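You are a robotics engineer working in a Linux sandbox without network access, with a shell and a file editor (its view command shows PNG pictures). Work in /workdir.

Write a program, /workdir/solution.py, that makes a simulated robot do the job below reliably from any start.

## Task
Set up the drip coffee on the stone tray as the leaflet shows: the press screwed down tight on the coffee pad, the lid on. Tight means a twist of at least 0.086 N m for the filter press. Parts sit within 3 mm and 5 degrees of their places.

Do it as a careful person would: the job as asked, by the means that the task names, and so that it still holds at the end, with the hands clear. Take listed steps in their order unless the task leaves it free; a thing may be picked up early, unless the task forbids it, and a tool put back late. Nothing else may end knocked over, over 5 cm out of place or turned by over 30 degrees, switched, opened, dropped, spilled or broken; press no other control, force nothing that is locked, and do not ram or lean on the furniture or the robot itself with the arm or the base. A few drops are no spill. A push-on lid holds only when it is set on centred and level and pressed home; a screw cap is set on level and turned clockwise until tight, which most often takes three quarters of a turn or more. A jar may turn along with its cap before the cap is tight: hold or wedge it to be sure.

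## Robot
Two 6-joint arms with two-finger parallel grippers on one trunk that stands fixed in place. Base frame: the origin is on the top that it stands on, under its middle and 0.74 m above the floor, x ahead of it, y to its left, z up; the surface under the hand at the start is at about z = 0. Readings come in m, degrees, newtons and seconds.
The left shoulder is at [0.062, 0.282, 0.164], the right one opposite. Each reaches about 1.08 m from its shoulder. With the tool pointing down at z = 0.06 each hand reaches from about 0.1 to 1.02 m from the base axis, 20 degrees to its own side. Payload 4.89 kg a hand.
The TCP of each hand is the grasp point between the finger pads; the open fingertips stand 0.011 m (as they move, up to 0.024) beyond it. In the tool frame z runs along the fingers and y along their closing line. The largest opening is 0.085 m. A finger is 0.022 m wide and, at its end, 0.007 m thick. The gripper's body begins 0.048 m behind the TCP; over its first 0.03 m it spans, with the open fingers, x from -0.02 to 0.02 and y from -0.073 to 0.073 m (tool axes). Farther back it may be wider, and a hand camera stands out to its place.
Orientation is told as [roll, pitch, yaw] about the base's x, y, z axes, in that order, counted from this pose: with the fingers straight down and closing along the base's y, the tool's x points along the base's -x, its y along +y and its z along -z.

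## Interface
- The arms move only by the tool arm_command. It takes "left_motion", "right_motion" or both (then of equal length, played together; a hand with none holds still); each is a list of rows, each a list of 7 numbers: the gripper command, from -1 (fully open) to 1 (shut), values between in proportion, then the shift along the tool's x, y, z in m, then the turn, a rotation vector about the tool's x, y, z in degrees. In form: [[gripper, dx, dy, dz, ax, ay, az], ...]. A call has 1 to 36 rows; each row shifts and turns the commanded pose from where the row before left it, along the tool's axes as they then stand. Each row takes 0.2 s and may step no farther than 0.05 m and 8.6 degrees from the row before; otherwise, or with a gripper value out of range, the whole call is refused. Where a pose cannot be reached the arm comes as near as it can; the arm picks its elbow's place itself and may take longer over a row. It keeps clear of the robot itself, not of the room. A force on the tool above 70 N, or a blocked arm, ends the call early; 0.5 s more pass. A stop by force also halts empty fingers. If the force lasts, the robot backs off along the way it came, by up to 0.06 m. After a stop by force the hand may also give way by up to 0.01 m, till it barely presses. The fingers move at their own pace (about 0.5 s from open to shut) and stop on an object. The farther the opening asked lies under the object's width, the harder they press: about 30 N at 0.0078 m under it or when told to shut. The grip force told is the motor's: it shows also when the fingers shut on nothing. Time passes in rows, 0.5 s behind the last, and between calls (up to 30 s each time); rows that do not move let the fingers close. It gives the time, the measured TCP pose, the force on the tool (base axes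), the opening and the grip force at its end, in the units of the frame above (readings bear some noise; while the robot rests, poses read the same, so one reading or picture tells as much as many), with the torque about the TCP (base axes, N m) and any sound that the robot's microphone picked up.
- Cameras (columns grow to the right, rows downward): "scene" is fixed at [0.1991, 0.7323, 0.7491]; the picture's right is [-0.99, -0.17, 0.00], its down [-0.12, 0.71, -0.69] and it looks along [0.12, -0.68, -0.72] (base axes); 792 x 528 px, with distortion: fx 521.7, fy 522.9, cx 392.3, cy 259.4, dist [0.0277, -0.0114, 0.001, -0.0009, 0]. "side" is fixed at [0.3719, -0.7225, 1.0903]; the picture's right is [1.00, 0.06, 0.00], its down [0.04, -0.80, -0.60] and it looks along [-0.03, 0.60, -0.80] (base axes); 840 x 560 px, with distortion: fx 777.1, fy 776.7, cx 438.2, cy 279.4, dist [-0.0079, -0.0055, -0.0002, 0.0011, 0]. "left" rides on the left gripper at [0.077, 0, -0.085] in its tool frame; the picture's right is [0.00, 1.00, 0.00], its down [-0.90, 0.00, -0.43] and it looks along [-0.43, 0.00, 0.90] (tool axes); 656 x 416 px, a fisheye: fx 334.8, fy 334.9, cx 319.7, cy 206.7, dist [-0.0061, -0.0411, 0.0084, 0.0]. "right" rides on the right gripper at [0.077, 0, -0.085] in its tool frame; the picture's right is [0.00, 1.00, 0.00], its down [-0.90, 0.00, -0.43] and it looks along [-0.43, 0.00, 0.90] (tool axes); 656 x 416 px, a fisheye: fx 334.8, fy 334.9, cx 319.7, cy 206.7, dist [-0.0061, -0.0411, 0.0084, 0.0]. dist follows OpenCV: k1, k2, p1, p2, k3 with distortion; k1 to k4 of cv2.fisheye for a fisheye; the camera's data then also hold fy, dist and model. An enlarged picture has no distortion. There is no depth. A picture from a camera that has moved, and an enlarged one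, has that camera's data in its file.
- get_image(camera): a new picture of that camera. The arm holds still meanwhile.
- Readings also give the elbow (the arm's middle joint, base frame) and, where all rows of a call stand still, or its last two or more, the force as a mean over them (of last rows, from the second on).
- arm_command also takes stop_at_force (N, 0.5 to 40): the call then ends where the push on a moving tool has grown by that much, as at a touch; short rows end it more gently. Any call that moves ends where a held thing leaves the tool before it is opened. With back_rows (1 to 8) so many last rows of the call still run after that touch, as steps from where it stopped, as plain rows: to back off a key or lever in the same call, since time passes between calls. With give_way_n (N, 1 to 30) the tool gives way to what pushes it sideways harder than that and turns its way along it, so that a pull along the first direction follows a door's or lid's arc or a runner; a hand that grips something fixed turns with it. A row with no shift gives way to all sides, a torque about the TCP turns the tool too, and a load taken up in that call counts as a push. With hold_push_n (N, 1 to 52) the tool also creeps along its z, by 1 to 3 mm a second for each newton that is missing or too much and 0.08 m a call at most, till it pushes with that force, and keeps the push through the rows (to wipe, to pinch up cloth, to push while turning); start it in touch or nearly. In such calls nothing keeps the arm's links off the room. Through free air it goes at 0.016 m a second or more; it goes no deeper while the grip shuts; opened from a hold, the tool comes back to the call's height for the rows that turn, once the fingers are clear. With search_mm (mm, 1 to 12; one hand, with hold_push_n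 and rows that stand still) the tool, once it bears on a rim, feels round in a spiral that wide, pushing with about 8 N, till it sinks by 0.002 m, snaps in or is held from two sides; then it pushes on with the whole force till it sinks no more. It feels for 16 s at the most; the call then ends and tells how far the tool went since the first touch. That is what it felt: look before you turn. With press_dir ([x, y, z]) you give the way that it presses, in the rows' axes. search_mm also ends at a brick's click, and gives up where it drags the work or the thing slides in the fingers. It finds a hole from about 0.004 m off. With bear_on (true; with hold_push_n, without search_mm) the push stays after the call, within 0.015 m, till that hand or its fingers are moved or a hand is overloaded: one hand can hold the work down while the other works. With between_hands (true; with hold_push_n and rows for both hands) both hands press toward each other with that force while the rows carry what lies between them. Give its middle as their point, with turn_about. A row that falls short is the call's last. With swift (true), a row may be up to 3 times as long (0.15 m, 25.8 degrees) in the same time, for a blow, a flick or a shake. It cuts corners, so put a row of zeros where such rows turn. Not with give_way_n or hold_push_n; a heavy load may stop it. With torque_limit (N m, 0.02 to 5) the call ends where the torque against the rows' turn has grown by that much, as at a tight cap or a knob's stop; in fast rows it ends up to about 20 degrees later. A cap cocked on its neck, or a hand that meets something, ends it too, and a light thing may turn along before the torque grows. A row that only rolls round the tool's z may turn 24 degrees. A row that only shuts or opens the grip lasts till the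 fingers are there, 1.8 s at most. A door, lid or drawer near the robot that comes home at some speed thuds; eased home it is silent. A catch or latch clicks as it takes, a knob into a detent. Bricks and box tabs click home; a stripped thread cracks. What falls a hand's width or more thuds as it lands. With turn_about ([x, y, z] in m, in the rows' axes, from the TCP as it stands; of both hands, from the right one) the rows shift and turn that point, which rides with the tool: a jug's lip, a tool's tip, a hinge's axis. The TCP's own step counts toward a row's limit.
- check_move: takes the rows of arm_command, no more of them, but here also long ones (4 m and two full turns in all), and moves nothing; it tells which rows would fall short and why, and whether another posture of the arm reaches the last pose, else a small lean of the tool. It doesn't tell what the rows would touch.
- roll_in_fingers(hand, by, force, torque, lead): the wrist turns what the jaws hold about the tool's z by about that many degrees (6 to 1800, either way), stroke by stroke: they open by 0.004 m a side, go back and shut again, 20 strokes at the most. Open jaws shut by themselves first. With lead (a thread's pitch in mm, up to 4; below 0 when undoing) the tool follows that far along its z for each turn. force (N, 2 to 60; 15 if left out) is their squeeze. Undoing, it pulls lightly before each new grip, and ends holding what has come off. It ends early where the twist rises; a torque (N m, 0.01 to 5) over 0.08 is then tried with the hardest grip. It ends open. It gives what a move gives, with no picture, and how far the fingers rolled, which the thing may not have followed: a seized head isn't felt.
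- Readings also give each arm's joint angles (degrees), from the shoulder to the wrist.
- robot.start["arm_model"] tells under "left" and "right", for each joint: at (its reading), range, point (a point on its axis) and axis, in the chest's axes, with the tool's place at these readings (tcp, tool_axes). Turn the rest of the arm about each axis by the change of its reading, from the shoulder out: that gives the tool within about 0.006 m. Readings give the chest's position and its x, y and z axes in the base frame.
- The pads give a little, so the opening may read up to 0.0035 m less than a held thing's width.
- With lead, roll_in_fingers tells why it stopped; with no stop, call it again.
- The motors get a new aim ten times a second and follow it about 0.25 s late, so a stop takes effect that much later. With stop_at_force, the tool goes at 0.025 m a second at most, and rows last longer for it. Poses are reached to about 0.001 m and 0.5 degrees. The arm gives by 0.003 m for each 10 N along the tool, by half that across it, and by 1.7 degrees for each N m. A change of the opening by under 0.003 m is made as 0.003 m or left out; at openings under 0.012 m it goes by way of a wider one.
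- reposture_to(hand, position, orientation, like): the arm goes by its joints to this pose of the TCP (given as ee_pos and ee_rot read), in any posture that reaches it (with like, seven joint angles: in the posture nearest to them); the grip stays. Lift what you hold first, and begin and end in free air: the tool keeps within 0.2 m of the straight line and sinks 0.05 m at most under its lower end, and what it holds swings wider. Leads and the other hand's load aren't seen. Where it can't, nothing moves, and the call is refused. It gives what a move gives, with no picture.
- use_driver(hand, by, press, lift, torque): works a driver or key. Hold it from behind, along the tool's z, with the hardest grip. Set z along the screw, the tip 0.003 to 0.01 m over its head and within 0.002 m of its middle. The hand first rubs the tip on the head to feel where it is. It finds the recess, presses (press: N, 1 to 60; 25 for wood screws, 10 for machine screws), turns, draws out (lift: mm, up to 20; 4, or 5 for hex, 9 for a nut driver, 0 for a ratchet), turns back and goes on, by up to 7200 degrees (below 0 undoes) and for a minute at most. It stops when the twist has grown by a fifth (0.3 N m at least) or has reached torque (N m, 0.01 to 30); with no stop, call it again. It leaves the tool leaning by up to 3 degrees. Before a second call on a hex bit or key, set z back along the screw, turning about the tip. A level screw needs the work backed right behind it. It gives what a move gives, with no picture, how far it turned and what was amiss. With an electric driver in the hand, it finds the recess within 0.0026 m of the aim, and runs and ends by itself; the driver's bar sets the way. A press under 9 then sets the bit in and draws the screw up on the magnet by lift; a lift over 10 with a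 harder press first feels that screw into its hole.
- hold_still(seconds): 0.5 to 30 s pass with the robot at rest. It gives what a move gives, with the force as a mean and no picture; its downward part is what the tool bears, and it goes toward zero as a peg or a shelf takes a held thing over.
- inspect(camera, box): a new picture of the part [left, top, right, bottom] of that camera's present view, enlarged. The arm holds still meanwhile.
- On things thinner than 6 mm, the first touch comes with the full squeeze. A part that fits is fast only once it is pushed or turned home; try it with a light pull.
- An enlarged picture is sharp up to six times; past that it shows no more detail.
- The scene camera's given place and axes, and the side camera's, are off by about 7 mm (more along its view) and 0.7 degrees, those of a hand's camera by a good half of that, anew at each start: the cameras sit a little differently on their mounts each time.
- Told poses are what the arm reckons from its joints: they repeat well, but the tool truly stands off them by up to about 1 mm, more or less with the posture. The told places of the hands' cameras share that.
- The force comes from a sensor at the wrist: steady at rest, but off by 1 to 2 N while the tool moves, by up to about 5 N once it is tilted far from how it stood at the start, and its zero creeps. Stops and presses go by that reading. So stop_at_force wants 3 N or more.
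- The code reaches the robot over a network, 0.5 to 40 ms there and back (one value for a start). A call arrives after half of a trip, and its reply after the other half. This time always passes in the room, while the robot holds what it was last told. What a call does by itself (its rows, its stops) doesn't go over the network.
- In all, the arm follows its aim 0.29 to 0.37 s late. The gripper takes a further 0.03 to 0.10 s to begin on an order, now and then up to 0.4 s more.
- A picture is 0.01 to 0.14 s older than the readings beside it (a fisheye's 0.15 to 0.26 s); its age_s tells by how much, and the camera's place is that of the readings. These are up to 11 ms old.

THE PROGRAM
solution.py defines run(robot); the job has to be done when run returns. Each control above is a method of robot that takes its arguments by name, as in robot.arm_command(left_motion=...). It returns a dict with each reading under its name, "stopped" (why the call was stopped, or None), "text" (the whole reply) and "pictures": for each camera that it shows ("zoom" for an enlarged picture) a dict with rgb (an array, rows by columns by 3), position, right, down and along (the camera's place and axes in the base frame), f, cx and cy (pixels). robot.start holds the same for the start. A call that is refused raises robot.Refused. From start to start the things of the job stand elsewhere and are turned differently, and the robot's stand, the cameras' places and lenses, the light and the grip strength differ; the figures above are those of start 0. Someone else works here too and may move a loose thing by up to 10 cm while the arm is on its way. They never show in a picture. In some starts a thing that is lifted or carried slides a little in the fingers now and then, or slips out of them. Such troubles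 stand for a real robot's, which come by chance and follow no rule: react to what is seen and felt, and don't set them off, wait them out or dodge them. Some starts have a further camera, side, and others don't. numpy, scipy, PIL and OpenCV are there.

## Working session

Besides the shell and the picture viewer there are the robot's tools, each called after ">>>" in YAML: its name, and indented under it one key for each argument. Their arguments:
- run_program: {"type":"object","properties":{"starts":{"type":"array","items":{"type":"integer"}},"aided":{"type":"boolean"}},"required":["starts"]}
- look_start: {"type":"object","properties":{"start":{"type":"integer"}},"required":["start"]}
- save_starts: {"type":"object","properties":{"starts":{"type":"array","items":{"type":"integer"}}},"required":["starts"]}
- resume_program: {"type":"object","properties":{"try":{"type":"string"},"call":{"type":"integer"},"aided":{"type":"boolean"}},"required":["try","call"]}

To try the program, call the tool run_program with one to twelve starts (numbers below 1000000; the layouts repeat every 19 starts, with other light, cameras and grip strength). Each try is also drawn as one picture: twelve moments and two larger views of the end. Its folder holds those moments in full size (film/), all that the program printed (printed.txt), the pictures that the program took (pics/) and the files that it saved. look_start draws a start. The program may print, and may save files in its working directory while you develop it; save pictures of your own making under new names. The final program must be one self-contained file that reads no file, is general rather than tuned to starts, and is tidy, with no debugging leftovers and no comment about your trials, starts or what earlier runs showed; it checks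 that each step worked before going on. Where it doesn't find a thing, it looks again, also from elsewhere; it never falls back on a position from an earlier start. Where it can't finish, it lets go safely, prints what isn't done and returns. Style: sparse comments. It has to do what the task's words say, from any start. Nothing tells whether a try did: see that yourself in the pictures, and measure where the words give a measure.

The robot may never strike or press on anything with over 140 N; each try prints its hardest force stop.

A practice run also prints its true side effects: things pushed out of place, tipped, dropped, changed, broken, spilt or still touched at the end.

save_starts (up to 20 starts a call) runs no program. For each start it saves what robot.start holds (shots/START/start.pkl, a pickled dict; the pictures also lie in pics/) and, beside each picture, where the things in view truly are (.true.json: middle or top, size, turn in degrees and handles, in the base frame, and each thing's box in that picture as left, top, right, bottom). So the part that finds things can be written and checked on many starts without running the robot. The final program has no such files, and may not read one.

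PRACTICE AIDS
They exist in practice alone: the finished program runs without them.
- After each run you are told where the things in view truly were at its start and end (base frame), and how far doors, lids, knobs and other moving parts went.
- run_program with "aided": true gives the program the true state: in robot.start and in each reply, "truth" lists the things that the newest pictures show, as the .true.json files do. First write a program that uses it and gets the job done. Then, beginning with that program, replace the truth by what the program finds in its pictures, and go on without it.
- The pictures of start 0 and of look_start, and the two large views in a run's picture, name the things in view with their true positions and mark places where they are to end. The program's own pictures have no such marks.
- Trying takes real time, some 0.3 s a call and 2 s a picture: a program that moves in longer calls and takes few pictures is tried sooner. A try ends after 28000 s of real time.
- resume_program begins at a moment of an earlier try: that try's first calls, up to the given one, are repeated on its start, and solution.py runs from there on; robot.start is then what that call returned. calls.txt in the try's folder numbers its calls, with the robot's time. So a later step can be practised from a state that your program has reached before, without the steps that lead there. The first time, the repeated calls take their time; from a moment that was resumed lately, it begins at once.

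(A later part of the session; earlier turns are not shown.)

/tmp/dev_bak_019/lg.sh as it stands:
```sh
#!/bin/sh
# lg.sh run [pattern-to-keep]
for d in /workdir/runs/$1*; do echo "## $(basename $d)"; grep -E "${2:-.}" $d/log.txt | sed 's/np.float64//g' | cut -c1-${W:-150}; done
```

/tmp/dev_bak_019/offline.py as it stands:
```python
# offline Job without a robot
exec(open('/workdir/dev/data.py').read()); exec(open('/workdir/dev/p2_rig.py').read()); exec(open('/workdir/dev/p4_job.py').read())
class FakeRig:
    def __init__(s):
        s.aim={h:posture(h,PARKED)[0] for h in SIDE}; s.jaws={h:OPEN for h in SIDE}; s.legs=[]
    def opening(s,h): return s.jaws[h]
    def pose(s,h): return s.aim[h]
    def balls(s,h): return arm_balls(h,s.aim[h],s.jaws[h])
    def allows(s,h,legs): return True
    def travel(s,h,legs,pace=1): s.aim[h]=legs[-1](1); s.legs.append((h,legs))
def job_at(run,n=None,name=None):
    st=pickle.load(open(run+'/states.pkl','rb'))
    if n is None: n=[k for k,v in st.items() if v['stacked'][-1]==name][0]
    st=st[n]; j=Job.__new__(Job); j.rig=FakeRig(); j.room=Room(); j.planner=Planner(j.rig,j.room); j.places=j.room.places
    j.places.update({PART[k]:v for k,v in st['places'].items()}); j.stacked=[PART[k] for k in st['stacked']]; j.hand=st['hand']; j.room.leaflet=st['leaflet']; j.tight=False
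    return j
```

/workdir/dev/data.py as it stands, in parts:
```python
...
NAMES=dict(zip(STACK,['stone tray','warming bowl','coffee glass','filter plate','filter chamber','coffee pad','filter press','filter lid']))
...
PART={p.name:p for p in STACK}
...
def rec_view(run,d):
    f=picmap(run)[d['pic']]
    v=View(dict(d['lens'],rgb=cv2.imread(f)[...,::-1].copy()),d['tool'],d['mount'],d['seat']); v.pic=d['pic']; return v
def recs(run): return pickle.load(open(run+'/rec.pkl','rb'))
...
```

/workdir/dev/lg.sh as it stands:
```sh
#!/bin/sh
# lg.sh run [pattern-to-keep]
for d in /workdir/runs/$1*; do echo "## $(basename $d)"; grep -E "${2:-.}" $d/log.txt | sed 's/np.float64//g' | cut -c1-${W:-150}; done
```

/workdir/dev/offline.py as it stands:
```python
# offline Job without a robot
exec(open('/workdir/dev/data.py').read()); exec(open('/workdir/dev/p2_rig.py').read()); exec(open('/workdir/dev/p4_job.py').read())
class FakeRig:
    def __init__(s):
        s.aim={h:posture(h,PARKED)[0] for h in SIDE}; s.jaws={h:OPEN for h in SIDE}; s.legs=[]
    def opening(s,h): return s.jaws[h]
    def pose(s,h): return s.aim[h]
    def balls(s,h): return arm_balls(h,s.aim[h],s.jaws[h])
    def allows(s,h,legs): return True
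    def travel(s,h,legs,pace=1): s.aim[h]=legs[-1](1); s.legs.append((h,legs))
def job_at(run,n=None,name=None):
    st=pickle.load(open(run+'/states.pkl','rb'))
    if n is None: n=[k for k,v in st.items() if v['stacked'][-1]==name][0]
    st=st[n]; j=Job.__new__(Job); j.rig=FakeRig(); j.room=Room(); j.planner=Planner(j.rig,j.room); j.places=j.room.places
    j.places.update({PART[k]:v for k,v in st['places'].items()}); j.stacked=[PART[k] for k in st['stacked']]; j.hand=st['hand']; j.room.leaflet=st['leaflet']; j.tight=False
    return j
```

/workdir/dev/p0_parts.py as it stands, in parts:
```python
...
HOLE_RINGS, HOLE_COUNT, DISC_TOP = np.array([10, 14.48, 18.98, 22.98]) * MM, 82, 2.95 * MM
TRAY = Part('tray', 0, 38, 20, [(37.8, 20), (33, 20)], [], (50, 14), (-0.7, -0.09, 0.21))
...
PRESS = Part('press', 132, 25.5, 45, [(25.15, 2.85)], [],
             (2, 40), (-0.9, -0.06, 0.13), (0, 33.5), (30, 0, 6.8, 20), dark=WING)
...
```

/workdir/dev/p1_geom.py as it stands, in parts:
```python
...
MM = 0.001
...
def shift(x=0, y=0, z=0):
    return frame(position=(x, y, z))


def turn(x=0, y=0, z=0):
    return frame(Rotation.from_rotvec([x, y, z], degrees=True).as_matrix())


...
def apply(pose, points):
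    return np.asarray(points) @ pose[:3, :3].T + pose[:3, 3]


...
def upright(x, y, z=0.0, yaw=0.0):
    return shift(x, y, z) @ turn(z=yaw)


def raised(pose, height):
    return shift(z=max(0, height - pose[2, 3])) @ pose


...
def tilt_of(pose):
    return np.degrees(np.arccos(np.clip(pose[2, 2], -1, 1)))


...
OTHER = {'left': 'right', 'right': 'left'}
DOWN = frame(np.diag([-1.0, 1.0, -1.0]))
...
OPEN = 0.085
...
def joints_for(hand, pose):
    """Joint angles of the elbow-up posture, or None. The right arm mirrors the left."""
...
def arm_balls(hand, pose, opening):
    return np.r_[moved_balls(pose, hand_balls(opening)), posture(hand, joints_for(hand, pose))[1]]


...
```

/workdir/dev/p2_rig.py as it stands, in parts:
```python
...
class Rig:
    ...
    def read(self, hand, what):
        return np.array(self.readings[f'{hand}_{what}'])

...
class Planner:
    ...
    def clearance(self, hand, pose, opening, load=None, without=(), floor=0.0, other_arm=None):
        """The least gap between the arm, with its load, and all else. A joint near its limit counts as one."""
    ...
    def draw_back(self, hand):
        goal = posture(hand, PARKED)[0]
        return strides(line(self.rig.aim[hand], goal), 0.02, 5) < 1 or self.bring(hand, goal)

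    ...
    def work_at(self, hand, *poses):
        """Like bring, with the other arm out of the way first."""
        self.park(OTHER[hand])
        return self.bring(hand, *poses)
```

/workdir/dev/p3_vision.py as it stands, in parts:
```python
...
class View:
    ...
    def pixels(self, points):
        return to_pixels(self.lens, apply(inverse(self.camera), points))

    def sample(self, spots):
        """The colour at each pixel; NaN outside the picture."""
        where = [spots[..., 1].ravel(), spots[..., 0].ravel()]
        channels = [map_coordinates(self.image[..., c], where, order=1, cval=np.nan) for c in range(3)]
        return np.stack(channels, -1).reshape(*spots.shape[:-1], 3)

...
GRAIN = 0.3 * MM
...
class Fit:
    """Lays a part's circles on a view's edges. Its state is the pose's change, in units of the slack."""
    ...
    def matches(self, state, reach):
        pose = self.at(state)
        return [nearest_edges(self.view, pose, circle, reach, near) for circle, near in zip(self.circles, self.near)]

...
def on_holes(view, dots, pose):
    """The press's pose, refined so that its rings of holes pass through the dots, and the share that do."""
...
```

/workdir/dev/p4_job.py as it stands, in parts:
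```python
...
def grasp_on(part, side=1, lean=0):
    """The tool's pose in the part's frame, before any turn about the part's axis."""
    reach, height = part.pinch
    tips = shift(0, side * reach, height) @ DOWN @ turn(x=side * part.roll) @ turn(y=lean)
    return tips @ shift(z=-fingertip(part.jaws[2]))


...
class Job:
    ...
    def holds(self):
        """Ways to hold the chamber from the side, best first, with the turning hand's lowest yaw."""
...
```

```bash
cd /workdir && W=200 dev/lg.sh 022_start200 '.' | sed -n '/==== screw_press/,$p' | head -70; W=200 dev/lg.sh 022_start204 '.' | sed -n '/==== add press/,/==== screw/p' | head -80; W=400 dev/lg.sh 022 SHORT
```

```text
[288  390.6] ==== screw_press 
[292  392.9] look look_down r chamber (255.1 189.3 104.5 y14.3 t0.1) [0.59] true(255 189 105 y14 t0)
[292  392.9] look look_inside r press (255.0 189.3 132.0 y14.6 t0.4) [0.95] true(255 189 132 y-166 t0)
[292  392.9] holds 16 left z=[-0.6908 -0.723  -0.    ] x=[-0. -0.  1.] low 0 
[300  412.1] grip l 0.0500 -> 0.0582 F37.3 f[-2.4 -0.6 -1.9] 
[300  412.1] bring no way right (285.9 243.3 261.4 y60.2 t0.0) 
[300  412.1] bring no way right (238.7 249.3 261.4 y105.2 t0.0) 
[305  422.3] look look_down r press (254.8 188.5 131.6 y23.4 t2.0) [0.96] true(254 188 132 y-165 t0)
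[306  422.3]    check: right hand would fall short: row 1, 2 (row 1: the arm would meet the other arm; short by 0.048 m and 6.0 degrees; another posture of the arm reaches the last pose)
[307  422.3]    check: right hand would fall short: row 2, 3, 4 (row 2: the arm would meet the other arm; short by 0.048 m and 6.0 degrees; another posture of the arm reaches the last pose)
[308  422.3]    check: right hand would fall short: row 2, 3, 4 (row 2: the arm would meet the other arm; short by 0.048 m and 6.0 degrees; another posture of the arm reaches the last pose)
[308  422.3] bring no way right (254.7 188.5 234.2 y23.4 t0.0) 
[308  422.3] turn_press TROUBLE no hand can get at the press
[313  436.1] screw_press TROUBLE no hand can get at the press
[315  441.9] recover  
[315  441.9] ==== screw_press 
[321  453.2] look look_down r chamber (254.2 188.1 104.7 y14.8 t0.7) [0.56] true(254 188 105 y15 t0)
[321  453.2] look look_inside r press (254.4 188.7 132.2 y15.3 t0.9) [0.91] true(254 188 132 y-165 t0)
[321  453.2] holds 17 left z=[-0.7798 -0.6261 -0.    ] x=[-0. -0.  1.] low 0 
[328  471.3] grip l 0.0500 -> 0.0592 F37.7 f[-2.3 -0.4 -2.2] 
[328  471.3] bring no way right (285.3 242.8 261.6 y60.2 t0.0) 
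[328  471.3] bring no way right (238.1 248.8 261.6 y105.2 t0.0) 
[329  471.3]    check: right hand would fall short: row 13, 14 (row 13: the arm would meet the other arm; short by 0.004 m and 0.0 degrees; no clear posture reaches the last pose from here; it does wi
[330  471.3]    check: right hand would fall short: row 13, 14 (row 13: the arm would meet the other arm; short by 0.004 m and 0.0 degrees; no clear posture reaches the last pose from here; it does wi
[331  471.3]    check: right hand would fall short: row 13, 14 (row 13: the arm would meet the other arm; short by 0.004 m and 0.0 degrees; no clear posture reaches the last pose from here; it does wi
[331  471.3] bring no way right (314.4 205.1 261.6 y15.2 t0.0) 
[331  471.3] bring no way right (200.4 219.6 261.6 y150.2 t0.0) 
[335  477.4] look look_down r press (253.8 187.5 131.7 y14.9 t0.2) [0.93] true(254 187 132 y-165 t0)
[336  477.4]    check: right hand would fall short: row 3, 4, 5 (row 3: the arm would meet the other arm; short by 0.032 m and 22.0 degrees; no clear posture reaches the last pose from here; it does w
[337  477.4]    check: right hand would fall short: row 3, 4, 5 (row 3: the arm would meet the other arm; short by 0.032 m and 22.0 degrees; no clear posture reaches the last pose from here; it does w
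[338  477.4]    check: right hand would fall short: row 3, 4, 5 (row 3: the arm would meet the other arm; short by 0.032 m and 22.0 degrees; no clear posture reaches the last pose from here; it does w
[338  477.4] bring no way right (253.8 187.5 234.3 y14.9 t0.0) 
[338  477.4] turn_press TROUBLE no hand can get at the press
[342  486.6] screw_press TROUBLE no hand can get at the press
[344  492.4] recover  
[344  492.4] ==== screw_press 
[350  503.5] look look_down r chamber (254.1 188.3 104.6 y14.9 t0.3) [0.56] true(254 188 105 y15 t0)
[350  503.5] look look_inside r press (254.2 188.1 131.9 y14.0 t0.7) [0.93] true(254 188 132 y-165 t0)
[350  503.5] holds 17 right z=[-0.9491  0.1526 -0.2756] x=[ 0.2721 -0.0438 -0.9613] low -180 
[356  518.1] grip r 0.0500 -> 0.0592 F31.0 f[3.  1.7 0.8] 
[360  523.1] look look_down l press (253.6 188.5 132.1 y14.4 t0.5) [0.93] true(253 188 132 y-166 t0)
[367  536.1] grip l 0.0000 -> 0.0067 F37.4 f[-0.1  1.3  1.4] 
[373  543.2] grip l 0.0000 -> 0.0067 F37.6 f[-0.2  0.2  1.1] 
[379  553.2] grip l 0.0000 -> 0.0067 F37.1 f[0.2 0.4 0. ] 
[385  563.0] grip l 0.0000 -> 0.0067 F37.1 f[0.5 1.3 0.4] 
[391  573.2] grip l 0.0000 -> 0.0067 F38.1 f[0.1 1.1 0.3] 
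[397  583.2] grip l 0.0000 -> 0.0067 F37.2 f[0.2 1.4 0.2] 
[403  593.2] grip l 0.0000 -> 0.0067 F37.6 f[ 0.2  0.7 -0.2] 
[405  597.6]    STOP row 15 (left hand): the torque grew by the amount asked [(15, 0.1889, [-0.4, 0.1, 0.6])]
[407  599.6]    rest [(0.11, [-0.9, -0.7, 1.7]), (0.13, [4.0, 1.8, 0.5])]
[409  601.7]    rest [(0.15, [-1.0, -0.5, 1.1]), (0.14, [4.3, 1.3, 0.7])]
[411  603.8]    rest [(0.29, [0.3, -0.7, 0.5]), (-0.03, [2.4, 1.6, 0.4])]
[413  607.2] turn_press  
[417  615.2] screw_press  cpu3.0
[417  615.2] ==== straighten 
[423  625.5] look look_down l chamber (253.8 188.8 104.9 y13.3 t0.4) [0.55] true(254 188 105 y13 t0)
[423  625.5] look look_inside l press (254.0 188.6 129.4 y8.4 t0.4) [0.93] true(254 188 129 y-172 t0)
[423  625.5] ==== add lid
[423  625.5] grasps lid 45 left (222.0 8.0 50.3 y-45.0 t0.0) 
[428  631.5] look approach l lid (221.0 9.8 0.5 y-0.0 t0.3) [1.0] true(221 9 0 y91 t0)
[428  631.5] grasps lid 45 left (221.0 9.7 50.8 y-45.0 t0.0) 
[433  637.7] look take_hold l lid (221.0 9.6 0.1 y-0.0 t0.2) [0.82] true(221 9 0 y91 t0)
[435  639.9] grip l 0.0000 -> 0.0179 F38.1 f[ 0.  -0.6  0.9] 
[439  645.2] look check_load l lid (221.0 10.3 104.0 y-0.0 t0.2) [0.63] true(221 10 104 y91 t0)
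[445  652.4] look set_down l chamber (254.4 188.0 104.9 y13.2 t0.3) [0.57] true(254 188 105 y13 t0)
[448  656.0] look check_load l lid (254.1 187.2 188.8 y34.4 t0.3) [0.62] true(254 187 189 y125 t0)
[450  661.5]    STOP row 16 (left hand): touch [(16, 0.2086, [0.2, -0.2, 0.9])]
[456  666.7] look look_down l lid (254.1 188.3 156.9 y14.5 t0.2) [0.98] true(254 188 157 y125 t0)
[456  666.7] fault lid 0.02 target (254.1 188.2 156.9 y14.5 t0.0) 
[458  668.9] recover  
[259  366.8] ==== add press
[259  366.8] grasps press 4 right (428.0 -86.0 57.6 y180.0 t0.0) 
[265  373.6] look approach r press (428.3 -85.6 2.0 y-36.9 t2.2) [0.4] true(428 -87 0 y151 t0)
[265  373.6] grasps press 9 right (428.4 -85.7 59.6 y143.1 t0.0) 
[269  377.5] look approach r press (428.4 -86.2 1.3 y-28.1 t0.6) [0.55] true(428 -87 0 y151 t0)
[269  377.5] grasps press 12 right (428.3 -86.2 58.9 y151.9 t0.0) 
[274  384.1] look take_hold r press (428.2 -86.0 0.4 y-29.9 t0.1) [0.6] true(428 -87 0 y151 t0)
[276  386.2] grip r 0.0000 -> 0.0068 F36.1 f[0.  0.6 1.5] 
[280  391.3] look check_load r press None [0.34] true(428 -86 104 y152 t0)
[280  391.3] pick_up TROUBLE the press is no longer seen in the right hand
[282  393.7]    MOVED arm_command filter press [428, -86, 127] -> [430, -79, 23] t 0 y 154.0
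[282  393.7]    SOUND ['heard: thud']
[283  397.9] recover  
[283  397.9] ==== add press
[296  419.0]    likely 3 standing 0.88 (430.3 -78.2 0.2 y-44.8 t0.7) 0.39 (430.4 -75.1 4.7 y-17.9 t0.5)
[296  419.0]    likely 3 fallen 0.30 (430.9 -62.6 23.2 y89.5 t110.5) 0.29 (417.8 -68.4 24.0 y142.6 t110.5)
[296  419.0] examine press lead (427.8 -86.1 0.0 y0.0 t0.0) -> (430.3 -78.2 0.2 y-44.8 t0.0) true(430 -79 0 y154 t0)
[296  419.0] search  
[296  419.0] grasps press 9 right (430.3 -78.2 57.8 y135.2 t0.0) 
[301  424.2] look approach r press (430.3 -78.3 0.1 y-25.5 t0.3) [0.66] true(430 -79 0 y154 t0)
[301  424.2] grasps press 4 right (430.3 -78.3 57.7 y154.5 t0.0) 
[306  430.9] look take_hold r press (430.5 -78.4 0.5 y-26.9 t0.2) [0.6] true(430 -79 0 y154 t0)
[307  432.6] grip r 0.0000 -> 0.0068 F35.6 f[0.6 0.9 1.3] 
[311  438.0] look check_load r press None [0.29] true(430 -78 105 y155 t0)
[311  438.0] pick_up TROUBLE the press is no longer seen in the right hand
[313  440.4]    MOVED arm_command filter press [430, -78, 127] -> [430, -78, 23] t 0 y 155.0
[313  440.4]    SOUND ['heard: thud']
[314  444.6] recover  
[314  444.6] ==== add press
[327  465.8]    likely 3 standing 0.86 (430.7 -77.4 0.2 y-50.5 t0.6) 0.44 (430.8 -75.5 3.5 y-67.0 t2.0)
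[327  465.8]    likely 3 fallen 0.34 (445.7 -86.3 24.2 y-29.4 t110.1) 0.33 (430.7 -62.3 22.4 y91.3 t109.4)
[327  465.8] examine press lead (430.2 -78.4 0.0 y0.0 t0.0) -> (430.7 -77.5 0.2 y-50.5 t0.0) true(430 -78 0 y155 t0)
[327  465.8] search  
[327  465.8] grasps press 12 right (430.7 -77.5 57.9 y129.5 t0.0) 
[332  470.8] look approach r press (430.5 -77.5 -0.0 y-26.1 t0.2) [0.74] true(430 -78 0 y155 t0)
[332  470.8] grasps press 12 right (430.5 -77.5 57.6 y153.9 t0.0) 
[336  474.3] look approach r press (430.5 -77.6 1.0 y-25.0 t0.5) [0.46] true(430 -78 0 y155 t0)
[336  474.3] grasps press 4 right (430.5 -77.6 58.6 y155.0 t0.0) 
[341  480.2] look take_hold r press (430.6 -77.6 0.2 y-25.2 t0.2) [0.59] true(430 -78 0 y155 t0)
[343  482.5] grip r 0.0000 -> 0.0071 F35.9 f[0.  1.  1.3] 
[347  487.9] look check_load r press None [0.27] true(431 -78 104 y155 t0)
[347  487.9] pick_up TROUBLE the press is no longer seen in the right hand
[349  490.2]    MOVED arm_command filter press [431, -78, 126] -> [431, -78, 23] t 0 y 155.0
[349  490.2]    SOUND ['heard: thud']
[350  494.5] recover  
[350  494.5] ==== add press
[363  515.6]    likely 3 standing 0.85 (431.1 -77.3 -0.2 y-24.2 t1.1) 0.39 (439.5 -82.1 13.0 y-82.6 t1.8)
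[363  515.6]    likely 3 fallen 0.30 (445.8 -86.1 23.6 y-30.5 t111.0) 0.29 (447.0 -88.0 26.3 y-32.8 t109.9)
[363  515.6] examine press lead (431.4 -78.3 0.0 y0.0 t0.0) -> (431.1 -77.3 -0.2 y-24.2 t0.0) true(431 -78 0 y155 t0)
[363  515.6] search  
[363  515.6] grasps press 12 left (431.1 -77.3 57.4 y-24.2 t0.0) 
[370  529.9] look approach l press (431.2 -77.6 0.0 y-24.7 t0.1) [0.9] true(431 -78 0 y155 t0)
[370  529.9] grasps press 12 left (431.2 -77.6 57.6 y-24.7 t0.0) 
[375  536.0] look take_hold l press (431.0 -77.3 -0.0 y-24.7 t0.2) [0.84] true(431 -78 0 y155 t0)
[377  538.1] grip l 0.0000 -> 0.0068 F35.8 f[ 0.  -0.3  0.1] 
[381  543.5] look check_load l press (430.1 -77.5 104.0 y-24.6 t0.2) [0.78] true(430 -78 104 y155 t0)
[386  549.8] look set_down l chamber (381.9 138.2 104.9 y56.1 t0.1) [0.57] true(382 138 105 y56 t0)
[389  553.4] look check_load l press (382.1 138.1 174.9 y-4.7 t0.2) [0.78] true(382 138 175 y175 t0)
[391  559.2]    STOP row 18 (left hand): touch [(18, 0.1908, [0.4, -0.3, 1.0])]
[397  564.8] look look_down l press (382.3 138.0 132.0 y-4.2 t1.1) [0.96] true(382 137 132 y175 t0)
[397  564.8] fault press 0.15 target (381.9 138.2 131.9 y55.5 t0.0) 
[397  564.8] ==== screw_press 
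## 022_start200
## 022_start201
## 022_start202
## 022_start203
## 022_start204
## 022_start205
```

```bash
cd /workdir && cat dev/show.py dev/data.py | head -80; python3 dev/show.py 022_start204 265 274 280 381
```

```text
exec(open('/workdir/dev/data.py').read())
# show.py run pic pic ... [-e]
run=glob.glob(f'/workdir/runs/{sys.argv[1]}*')[0]; want=[int(a) for a in sys.argv[2:] if a.isdigit()]
ims=[overlay(rec_view(run,r['view']),PART[r['part']],[r['pose']],'-e' in sys.argv,f"{r['view']['pic']} {r['kind']} {r['part']}") for r in recs(run) if 'view' in r and r['view']['pic'] in want]
grid(ims,min(3,len(ims)),'/workdir/v/a.png')
# offline helpers
import json,glob,os,sys
exec(open('/workdir/dev/p1_geom.py').read()); exec(open('/workdir/dev/p0_parts.py').read()); exec(open('/workdir/dev/p3_vision.py').read())
NAMES=dict(zip(STACK,['stone tray','warming bowl','coffee glass','filter plate','filter chamber','coffee pad','filter press','filter lid']))
np.set_printoptions(precision=4,suppress=True,linewidth=160)
def load_shot(png):
    j=json.load(open(png[:-4]+'.json')); j['rgb']=cv2.imread(png)[...,::-1].copy(); return j
def load_run(d):
    log=[json.loads(l) for l in open(d+'/log.jsonl')]
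    pics=[p for p in sorted(glob.glob(d+'/pics/*.png')) if not os.path.basename(p).startswith('000_')]
    mount={h:np.eye(4) for h in SIDE}; out=[]
    for l,p in zip(log,pics):
        v=View(load_shot(p),np.array(l['tool']),mount[l['hand']]); v.tag,v.hand,v.truth,v.file=l['tag'],l['hand'],l['truth'],p; out.append(v)
    return out,mount
def edge_img(v,s=1):
    im=cv2.resize(v.lens['rgb'][...,::-1],None,fx=s,fy=s,interpolation=cv2.INTER_CUBIC).copy()
    p=np.round((to_pixels(v.lens,v.rays)+0.5)*s-0.5).astype(int); p=np.clip(p,0,np.array(im.shape[1::-1])-1)
    im[p[:,1],p[:,0]]=(0,0,255); return im
def grid(ims,cols,out):
    H=max(i.shape[0] for i in ims); W=max(i.shape[1] for i in ims)
    ims=[np.pad(i,((0,H-i.shape[0]),(0,W-i.shape[1]),(0,0))) for i in ims]
    while len(ims)%cols: ims.append(ims[0]*0)
    cv2.imwrite(out,np.vstack([np.hstack(ims[i:i+cols]) for i in range(0,len(ims),cols)]))
import pickle
PART={p.name:p for p in STACK}
import functools
@functools.cache
def picmap(run):
    calls=[int(l.split()[0]) for l in open(run+'/calls.txt') if l.split()[-1] in('get_image','inspect')]
    files=sorted([p for p in glob.glob(run+'/pics/*.png') if int(os.path.basename(p).split('_')[0])>0],key=lambda p:int(os.path.basename(p).split('_')[0]))
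    assert len(calls)==len(files),(len(calls),len(files))
    return dict(zip(calls,files))
def rec_view(run,d):
    f=picmap(run)[d['pic']]
    v=View(dict(d['lens'],rgb=cv2.imread(f)[...,::-1].copy()),d['tool'],d['mount'],d['seat']); v.pic=d['pic']; return v
def recs(run): return pickle.load(open(run+'/rec.pkl','rb'))
def overlay(v,part,poses,edges=True,label=''):
    im=edge_img(v) if edges else v.lens['rgb'][...,::-1].copy()
    for pose,col in zip(poses,[(0,255,0),(255,0,0),(0,255,255)]):
        if pose is None: continue
        for c in part.circles:
            for q in v.pixels(apply(pose,ring(c.radius,c.height,72))): cv2.circle(im,tuple(int(x) for x in np.round(q*8)),9,col,-1,cv2.LINE_AA,3)
        if len(part.dark):
            for pc in part.dark: cv2.polylines(im,[np.round(cv2.convexHull(v.pixels(apply(pose,pc)).astype(np.float32))*8).astype(int)],True,col,1,cv2.LINE_AA,3)
    cv2.putText(im,label,(5,18),0,0.6,(255,0,255),2); return im
def dual(v,pose,part):
    cam=inverse(pose)@v.camera; C=cam[:3,3]; n=v.across@cam[:3,:3].T; ray=v.rays@cam[:3,:3].T
    t=np.c_[-n[:,1],n[:,0],0*n[:,0]]; t/=np.linalg.norm(t,axis=1,keepdims=True)+1e-12
    # point on the ray at mid height decides outward sign
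    P=C+ray*((part.circles[0].height-C[2])/ray[:,2])[:,None]
    sg=np.sign((P[:,:2]*n[:,:2]).sum(1)); n=n*sg[:,None]
    d=n@C; th=np.arcsin(np.clip(n[:,2],-1,1))
    # distance of the ray from the axial plane of n, minimised over the part's height
    off=[((C+ray*((z-C[2])/ray[:,2])[:,None])*t).sum(1) for z in(0,part.height)]
    ok=(np.minimum(*off)<0.002)&(np.maximum(*off)>-0.002)
    return np.degrees(th[ok]),d[ok],sg[ok]
def dual_plot(items,part,ref,lo=-12,hi=6,W=900,H=700,span=55,circles=None):
    im=np.full((H,W,3),255,np.uint8)
    X=lambda th:(th+span)/(2*span)*W; Y=lambda y:(hi-y)/(hi-lo)*H
    for y in range(int(lo),int(hi)+1,1 if hi-lo<25 else 5): cv2.line(im,(0,int(Y(y))),(W,int(Y(y))),(225,)*3); cv2.putText(im,str(y),(2,int(Y(y))),0,0.4,(0,0,0))
    for t in range(-50,51,10): cv2.line(im,(int(X(t)),0),(int(X(t)),H),(225,)*3); cv2.putText(im,str(t),(int(X(t)),H-3),0,0.4,(0,0,0))
    f=lambda c,th:c[0]*np.cos(np.radians(th))+c[1]*np.sin(np.radians(th))
    for c in ([(c.radius*1000,c.height*1000) for c in part.circles] if circles is None else circles):
        th=np.arange(-span,span); cv2.polylines(im,[np.c_[X(th),Y(f(c,th)-f(ref,th))].astype(int)],False,(0,200,0),1,cv2.LINE_AA)
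    for v,pose in items:
        th,d,sg=dual(v,pose,part); y=d*1000-f(ref,th)
        for a,b,s in zip(X(th),Y(y),sg):
            if 0<=b<H and 0<=a<W: im[int(b),int(a)]=(0,0,255) if s>0 else (255,0,0)
    cv2.putText(im,f'{part.name} ref {ref}',(40,16),0,0.55,(0,0,0)); return im
def standing(part,runs,kinds=('approach','pick_up','look_down','set_down'),limit=40):
    out=[]
    for run in runs:
        for r in recs(run):
            if r.get('part')==part.name and r['kind'] in kinds and r['pose'] is not None:
                t=r['truth'].get(NAMES[part])
```

View /workdir/v/a.png

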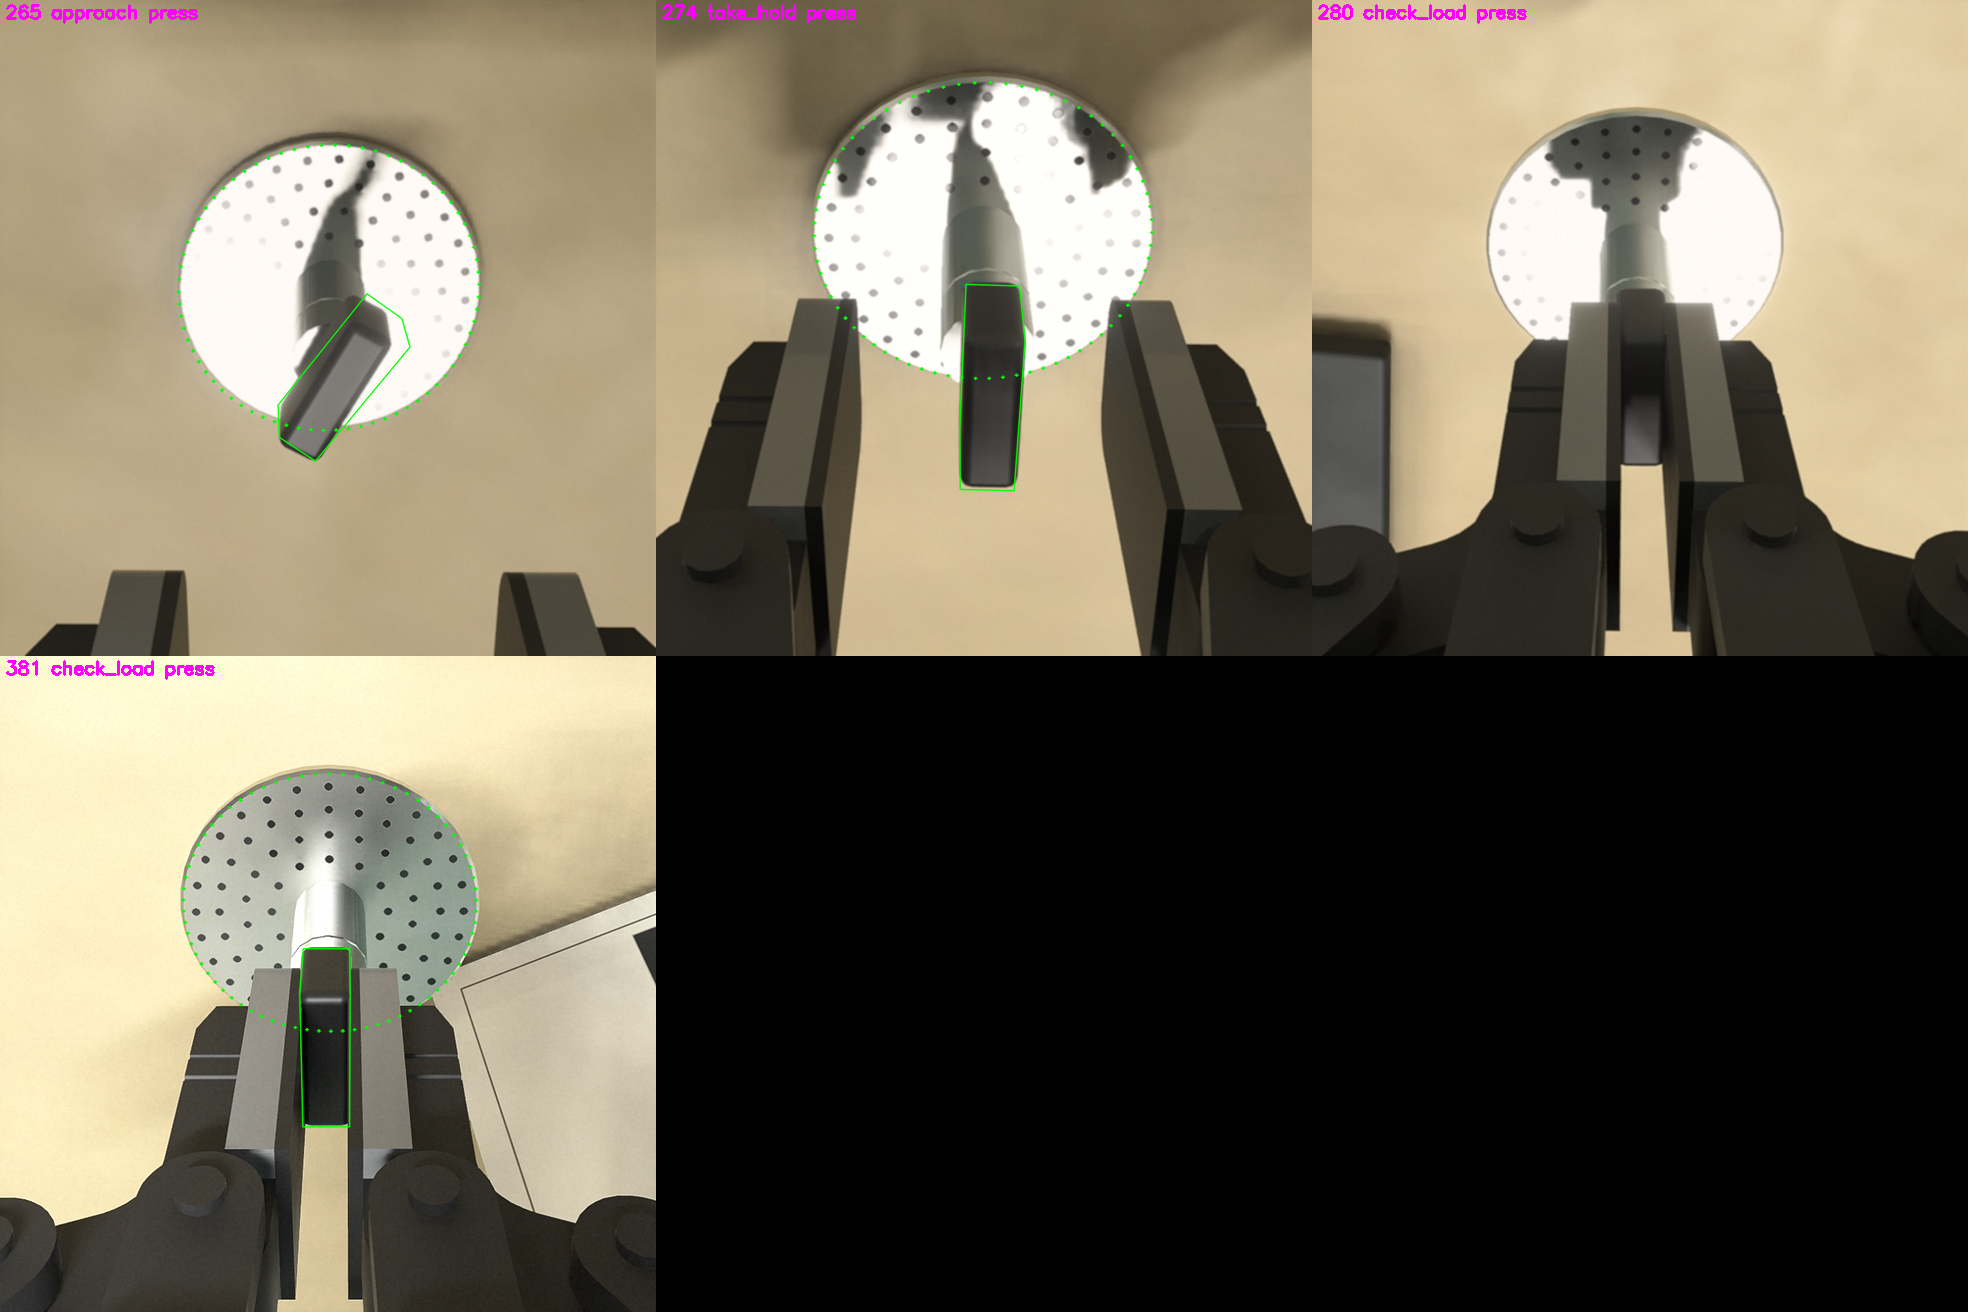

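```bash
cd /workdir && cat > dev/evalpress.py <<'E'
exec(open('/workdir/dev/data.py').read())
import time
def items(partname,pat=('016','017','019','022')):
    for run in sorted(glob.glob('/workdir/runs/*')):
        if os.path.basename(run)[:3] in pat and os.path.exists(run+'/rec.pkl'):
            for r in recs(run):
                if r.get('part')==partname and 'view' in r and r['truth'].get(NAMES[PART[partname]]): yield run,r
def err(part,r,pose):
    t=r['truth'][NAMES[part]]; c=apply(pose,[0,0,part.height/2])
    return np.r_[(c-t['centre'])*1000,tilt_of(pose)-(t.get('tilt') or 0)]
E
cat > /tmp/e1.py <<'E'
exec(open('/workdir/dev/evalpress.py').read())
cache=[]
for run,r in items('press'):
    cache.append((os.path.basename(run),r['kind'],r['view']['pic'],r['pose'],r))
print(len(cache))
import collections
print(collections.Counter(c[1] for c in cache))
for c in cache:
    if c[3] is None: print(c[:3],'None'); continue
    e=err(PRESS,c[4],c[3])
    if np.abs(e[:3]).max()>1.6 or abs(e[3])>2.5: print(c[:3],e.round(1))
print(cache[0][4]['args'],[ (c[1],c[4]['args']) for c in cache[-12:]])
E
python3 /tmp/e1.py; du -sh runs; df -h /workdir | tail -1
```

```text
314
Counter({'look_inside': 105, 'check_load': 61, 'approach': 53, 'look_down': 43, 'straighten': 20, 'pick_up': 18, 'take_hold': 14})
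('016_start26', 'straighten', 314) [ 0.1  1.6 -0.2  0.4]
('016_start28', 'pick_up', 268) [-0.2 -2.  -0.9  0.2]
('016_start28', 'straighten', 306) [ 0.1 -2.  -0.2  0.8]
('017_start33', 'pick_up', 273) None
('017_start33', 'approach', 283) None
('017_start34', 'look_down', 316) [ 1.8 -0.9  0.2  0.9]
('017_start34', 'look_inside', 411) [ 1.6 -0.8 -0.2  0.6]
('017_start34', 'look_inside', 418) [ 1.7  0.2 -0.6  0.5]
('019_start34', 'check_load', 284) [ 1.6 -0.6 -0.4  0.2]
('022_start203', 'check_load', 288) [-1.7  0.1 -0.3  0.4]
('022_start204', 'check_load', 280) None
('022_start204', 'check_load', 311) None
('022_start204', 'check_load', 347) None
(0.016, 0.002, 2) [('look_inside', ()), ('look_inside', ()), ('approach', (0.016, 0.002, 2)), ('take_hold', (0.006, 0.002, 2)), ('check_load', (0.012, 0.006, 6)), ('check_load', (0.012, 0.006, 6)), ('check_load', (0.012, 0.006, 6)), ('look_down', (0.012, 0.004, 4)), ('look_inside', ()), ('look_down', (0.012, 0.004, 4)), ('look_inside', ()), ('look_inside', ())]
2.0G	runs
/dev/vda        252G  3.6G   78G   5% /
```

```bash
cd /workdir && cat > /tmp/e2.py <<'E'
exec(open('/workdir/dev/evalpress.py').read())
def dots_k(view, pose, span,k,thr):
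    steps = np.arange(-span, span, 0.15 * MM)
    points = apply(pose, np.stack([*np.meshgrid(steps, steps), np.full((len(steps),) * 2, DISC_TOP)], -1))
    grey=np.nan_to_num(view.sample(view.pixels(points)).mean(-1))
    light = cv2.GaussianBlur(np.log(grey + 20)-k*np.log(262-grey), (0, 0), 3)
    xx, yy, xy = (cv2.Sobel(light, -1, dx, dy) / 4 for dx, dy in ((2, 0), (0, 2), (1, 1)))
    hollow, oblong = (xx + yy) / 2, np.hypot((xx - yy) / 2, xy)
    return points[(hollow == cv2.dilate(hollow, np.ones((9, 9)))) & (hollow > thr) & (oblong < 0.35 * hollow)]
its=[(run,r) for run,r in items('press') if r['kind'] in('approach','take_hold','check_load','look_down','pick_up')]
rows=[]
for run,r in its:
    v=rec_view(run,r['view']); pose=r['pose'] if r['pose'] is not None else r['guess']
    out=[]
    for k,thr in((0,.004),(.2,.005),(.35,.005),(.5,.006)):
        d=dots_k(v,pose,PRESS.radius+.002,k,thr); p,s=on_holes(v,d,pose) if len(d) else (pose,0); out+= [s,len(d)/82-s]
    f=Fit(v,PRESS.circles,p,[.006,.006,.002,2,2]); out.append(len(f.matches(np.zeros(5),GRAIN)[0])/72)
    rows.append(out)
    if out[0]<0.6: print(os.path.basename(run),r['kind'],r['view']['pic'],np.round(out,2),err(PRESS,r,p).round(1))
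print(np.mean(rows,0).round(2), np.max(rows,0).round(2))
E
time python3 /tmp/e2.py
```

```text
016_start20 approach 256 [0.28 0.01 0.32 0.02 0.33 0.01 0.33 0.01 0.89] [0.1 0.4 0.7 1.1]
016_start28 check_load 281 [0.39 0.12 0.48 0.07 0.51 0.07 0.51 0.06 0.68] [-0.5 -1.1 -0.3  0.4]
017_start33 approach 264 [0.49 0.01 0.63 0.   0.65 0.01 0.65 0.   0.94] [-0.   0.1 -0.1  0.3]
017_start33 pick_up 273 [0.01 0.01 0.01 0.01 0.01 0.01 0.01 0.01 0.01] [ -23.8 -102.3   -0.6    3. ]
017_start33 approach 283 [0. 0. 0. 0. 0. 0. 0. 0. 0.] [-25.7 -89.9  -0.    0. ]
017_start36 check_load 281 [0.51 0.05 0.5  0.05 0.5  0.1  0.5  0.09 0.67] [-0.3 -0.5 -0.2  0.4]
017_start36 check_load 290 [0.56 0.12 0.59 0.12 0.57 0.16 0.57 0.15 0.71] [ 0.  -1.  -0.8  0.1]
022_start204 approach 265 [0.39 0.02 0.51 0.02 0.54 0.01 0.54 0.01 0.94] [ 0.1  1.2 -0.   0.2]
022_start204 approach 269 [0.55 0.   0.62 0.   0.62 0.   0.63 0.   0.94] [-0.   1.  -0.5  0.3]
022_start204 take_hold 274 [0.57 0.1  0.67 0.07 0.68 0.11 0.7  0.12 0.86] [ 0.2  1.  -0.1  0. ]
022_start204 check_load 280 [0.34 0.07 0.39 0.1  0.46 0.1  0.45 0.1  0.75] [0.3 0.8 0.5 0.7]
022_start204 check_load 311 [0.29 0.1  0.4  0.1  0.41 0.1  0.41 0.1  0.75] [0.8 0.3 1.  0.5]
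022_start204 approach 336 [0.48 0.   0.57 0.   0.57 0.   0.57 0.   0.94] [ 0.4  0.4 -0.5  0.8]
022_start204 take_hold 341 [0.59 0.12 0.66 0.16 0.67 0.17 0.67 0.16 0.85] [ 0.6  0.4 -0.3  0.1]
022_start204 check_load 347 [0.27 0.07 0.39 0.06 0.41 0.07 0.43 0.06 0.75] [0.5 0.7 0.9 0.3]
[0.8  0.08 0.81 0.08 0.81 0.08 0.81 0.08 0.85] [0.96 0.38 0.96 0.3  0.98 0.33 0.96 0.3  1.  ]
real	0m44.594s
user	0m42.004s
sys	0m4.435s
```

```bash
cd /workdir && grep -h "check:" runs/01[679]*/log.txt runs/02*/log.txt | sed -E 's/.*check: ([a-z]+) hand would fall short: row [0-9, ]+\(row [0-9]+: ([^;]*);.*/\2/' | sort | uniq -c; grep -c "meet the other" runs/01[679]*/log.txt runs/02*/log.txt | grep -v ":0"; grep -hE "grip [lr] 0.0(000|470|530)" runs/022*/log.txt | awk '{print $5,$7}' | sort | uniq -c | sort -k2,3 | awk '{printf "%s:%s>%s ",$1,$2,$3}'; echo; grep -h -A3 "left the tool" runs/01*/log.txt | head -30
```

```text
     37 the arm would meet the other arm
     47 the arm would meet the robot's body
runs/017_start29/log.txt:27
runs/017_start32/log.txt:1
runs/022_start200/log.txt:9
1:0.0000>0.0027 3:0.0000>0.0035 1:0.0000>0.0037 1:0.0000>0.0039 2:0.0000>0.0040 1:0.0000>0.0041 2:0.0000>0.0043 8:0.0000>0.0066 15:0.0000>0.0067 25:0.0000>0.0068 1:0.0000>0.0071 1:0.0000>0.0072 2:0.0000>0.0175 1:0.0000>0.0177 1:0.0000>0.0179 2:0.0000>0.0180 1:0.0470>0.0496 1:0.0470>0.0507 3:0.0470>0.0508 3:0.0530>0.0620 1:0.0530>0.0623 2:0.0530>0.0624 1:l>-> 
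0.191 25.6 Fz 0.0 Tz -0.01 L [-0.6, -0.3, 3.8] 0.0 140.0 0.128 ch -91.0 stopped in row 5 (right hand): the held thing left the tool; the commanded pose is now the measured one []
0.1917 -4.2 Fz 2.2 Tz 0.03 L [-2.8, 0.2, 3.6] 0.0 140.0 0.128 ch -91.0 None []
0.1985 157.0 Fz 2.6 Tz -0.01 L [0.1, 1.6, 3.6] 0.0 140.0 0.129 ch -91.0 stopped in row 3 (right hand): the held thing left the tool; the commanded pose is now the measured one []
0.1984 126.7 Fz 3.8 Tz -0.04 L [0.8, 2.3, 6.6] 0.0 140.0 0.129 ch -92.0 None []
0.1983 96.8 Fz 3.5 Tz -0.01 L [0.6, 1.8, 4.6] 0.0 140.0 0.129 ch -92.0 None []
0.1983 66.6 Fz 3.1 Tz -0.01 L [0.5, 2.1, 5.3] 0.0 140.0 0.129 ch -92.0 None []
--
0.1982 162.3 Fz 2.7 Tz 0.0 L [0.0, 1.7, 5.2] 0.0 139.0 0.129 ch -92.0 stopped in row 3 (right hand): the held thing left the tool; the commanded pose is now the measured one []
0.1983 132.5 Fz 1.0 Tz 0.01 L [0.6, 1.1, 4.8] 0.0 139.0 0.129 ch -92.0 None []
0.1983 102.6 Fz 0.9 Tz 0.01 L [0.4, 1.5, 4.5] 0.0 139.0 0.129 ch -92.0 None []
0.1983 72.3 Fz 1.1 Tz -0.01 L [0.5, 1.5, 5.3] 0.0 139.0 0.129 ch -92.0 None []
--
[428  521.5]    STOP stopped in row 9 (left hand): the held thing left the tool; the commanded pose is now the measured one [[-1.4, -0.4, 0.3]]
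[428  521.5] pick_up TROUBLE the part slipped out of the left hand
[431  528.3] recover  cpu0.0
[435  532.7] check_tray (335.9 16.8 -0.3 y-78.0 t0.0)true(335 16 0 y-78 t0) cpu0.1
--
[137  183.4]    STOP row 8 (left hand): the held thing left the tool [(13, 0.1813, [0.2, 0.4, -0.2])]
[137  183.4] bring TROUBLE the part slipped out of the left hand
[137  183.4] set_down TROUBLE the part slipped out of the left hand
[138  184.5]    MOVED arm_command coffee glass [230, -168, 29] -> [122, -199, 29] t 86 y -172.0
--
[167  219.0]    STOP row 5 (left hand): the held thing left the tool [(10, 0.091, [0.4, -0.1, 0.2])]
[167  219.0] pick_up TROUBLE the part slipped out of the left hand
[170  228.0] recover  
[170  228.0] ==== add plate
--
[224  297.0]    STOP row 7 (left hand): the held thing left the tool [(10, 0.1286, [0.5, 0.0, -0.6])]
[224  297.0] pick_up TROUBLE the part slipped out of the left hand
[225  298.1]    MOVED arm_command filter chamber [267, -235, 37] -> [291, -237, 29] t 0 y -95.0
```

```bash
cd /workdir && cat > /tmp/h1.py <<'E'
exec(open('/workdir/dev/offline.py').read())
import re
for run in sorted(glob.glob('runs/019*')+glob.glob('runs/022*')):
    try: j=job_at(run,name='press')
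    except Exception: continue
    j.failures=0
    H=j.holds()
    for holder,hold,low in H[:1]:
        turner=OTHER[holder]; b=arm_balls(holder,hold,0.06)
        G=[]
        for yaw in np.arange(low,low+181,15):
            a=arm_balls(turner,upright(*j.places[PRESS][:3,3],yaw)@grasp_on(PRESS),0.034)[8:]
            D=np.linalg.norm(b[:,None,:3]-a[:,:3],axis=2)-b[:,3:]-a[:,3]
            G.append([D[:18,:10].min(),D[:18,10:].min(),D[18:,:10].min(),D[18:,10:].min()])
        print(run[5:],len(H),holder,hold[:3,2].round(2),low,(np.min(G,0)*1000).round(0),j.places[TRAY][:2,3].round(2))
E
python3 /tmp/h1.py
```

```text
019_start21 18 right [-0.25  0.96 -0.14] -180 [ 25. 133. 138. 211.] [0.25 0.21]
019_start25 18 right [ 0.85  0.45 -0.28] -45 [ 10.  75. 104.  40.] [0.39 0.29]
019_start30 33 right [ 0.03  0.99 -0.14] -180 [ 25. 177. 138. 205.] [0.35 0.16]
019_start32 16 left [ 0.94  0.2  -0.28] 15 [ 11. 150.  45.  62.] [0.36 0.17]
019_start34 17 right [ 0.95  0.28 -0.14] -180 [ 25. 170.  85. 119.] [0.37 0.01]
022_start200 16 left [-0.69 -0.72 -0.  ] 0 [ 18. 161.  30.  33.] [0.25 0.19]
022_start201 33 right [ 0.01  0.99 -0.14] -180 [ 24. 177. 137. 205.] [0.35 0.16]
022_start202 39 right [-0.03  0.99 -0.14] -180 [ 25. 178. 138. 211.] [0.36 0.16]
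022_start203 15 left [ 0.94  0.19 -0.28] 15 [ 11. 150.  45.  60.] [0.36 0.17]
022_start204 32 right [ 0.66  0.74 -0.14] -180 [ 24. 176. 138. 194.] [0.38 0.14]
022_start205 19 right [ 0.95  0.27 -0.14] -180 [ 25. 170.  85. 120.] [0.37 0.01]
```

```bash
cd /workdir && sed -n 160,172p runs/021_start20/calls.txt; ls runs/021_start20; cat > /tmp/s1.py <<'E'
exec(open('/workdir/dev/offline.py').read())
run='runs/021_start20'
j=job_at(run,n=168); j.failures=1
# replay harness choice
rng=np.random.default_rng(int(j.places[TRAY][0,3]*1e6))
print({p.name:m[:3,3] for p,m in j.places.items()}, j.room.leaflet[:3,3])
E
python3 /tmp/s1.py; head -c 600 runs/021_start20/pics/$(ls runs/021_start20/pics | grep json | tail -1)
```

```text
160 241.7 s inspect
161 243.1 s check_move
162 244.4 s arm_command
163 249.7 s arm_command
164 251.8 s arm_command
165 253.1 s arm_command
166 254.6 s hold_still
167 256.9 s arm_command
168 260.4 s hold_still
169 264.5 s arm_command
170 265.4 s arm_command
171 266.4 s arm_command
172 267.4 s arm_command
calls.txt
film
film.png
log.txt
pics
printed.txt
rec.pkl
solution.py
states.pkl
{'bowl': array([0.33 , 0.284, 0.   ]), 'tray': array([0.2847, 0.0302, 0.    ]), 'pad': array([0.17 , 0.186, 0.   ]), 'lid': array([0.138, 0.03 , 0.   ]), 'glass': array([ 0.328, -0.162,  0.   ]), 'plate': array([0.054, 0.172, 0.   ]), 'chamber': array([0.3811, 0.4929, 0.0002]), 'press': array([ 0.1199, -0.253 ,  0.    ])} [0.4927 0.0564 0.    ]
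{"position": [0.4054, 0.1293, 0.2039], "right": [1.0, -0.0077, -0.0006], "down": [-0.0045, -0.6398, 0.7685], "along": [-0.0063, -0.7685, -0.6398], "f": 1009.8, "cx": 335.5, "cy": 241.7, "age_s": 0.227}
```

```bash
cd /workdir && cat > /tmp/s2.py <<'E'
exec(open('/workdir/dev/offline.py').read())
import time
rng=np.random.default_rng(1); n=bad=bad2=0; t0=time.time()
runs=sorted(glob.glob('runs/022*')+glob.glob('runs/019*'))
while n<150:
    run=runs[rng.integers(len(runs))]
    try: j=job_at(run,name=rng.choice(['bowl','chamber','pad']))
    except Exception: continue
    hand=rng.choice(['left','right']); pl=j.planner
    x,y,yaw,lean=rng.uniform(.12,.5),rng.uniform(-.38,.45),rng.uniform(-180,180),rng.uniform(-80,80)
    tool=shift(x,y,.05)@turn(z=yaw)@DOWN@turn(y=lean)
    if pl.clearance(hand,tool,OPEN)<0.006 or not pl.work_at(hand,shift(z=.12)@tool,tool): continue
    n+=1
    j.rig.aim[hand]=tool@shift(z=-.06); a=pl.draw_back(hand)
    j.rig.aim[hand]=up=raised(tool@shift(z=-.06),.25); b=pl.draw_back(hand)
    bad+=not a; bad2+=not b
    if not(a and b): print(hand,np.round([x,y,yaw,lean],2),a,b,'gap up',round(pl.clearance(hand,up,OPEN),3),None if joints_for(hand,up) is None else joints_for(hand,up).round(0))
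print(n,bad,bad2,time.time()-t0)
E
python3 /tmp/s2.py
```

```text
left [  0.49  -0.05 -73.72  55.52] False False gap up -1.0 None
left [  0.25   0.07 -26.05 -60.4 ] False True gap up 0.018 [ 66. -20. 154. 188. 124.  22.]
left [  0.22  -0.29 -22.96  49.12] False False gap up -1.0 None
right [  0.14   0.12 -89.43 -45.76] False True gap up 0.006 [ 74.  43.  46.  44. 102. 168.]
right [ 0.43  0.15 28.72 46.5 ] True False gap up -1.0 None
right [ 0.37 -0.33  1.38 69.68] False True gap up 0.004 [-3. 25. 83. 38. 94. -2.]
left [  0.33  -0.17  68.53 -59.87] True False gap up -1.0 None
right [ 0.41  0.1  43.36 59.16] False False gap up -1.0 None
150 6 5 23.024917364120483
```

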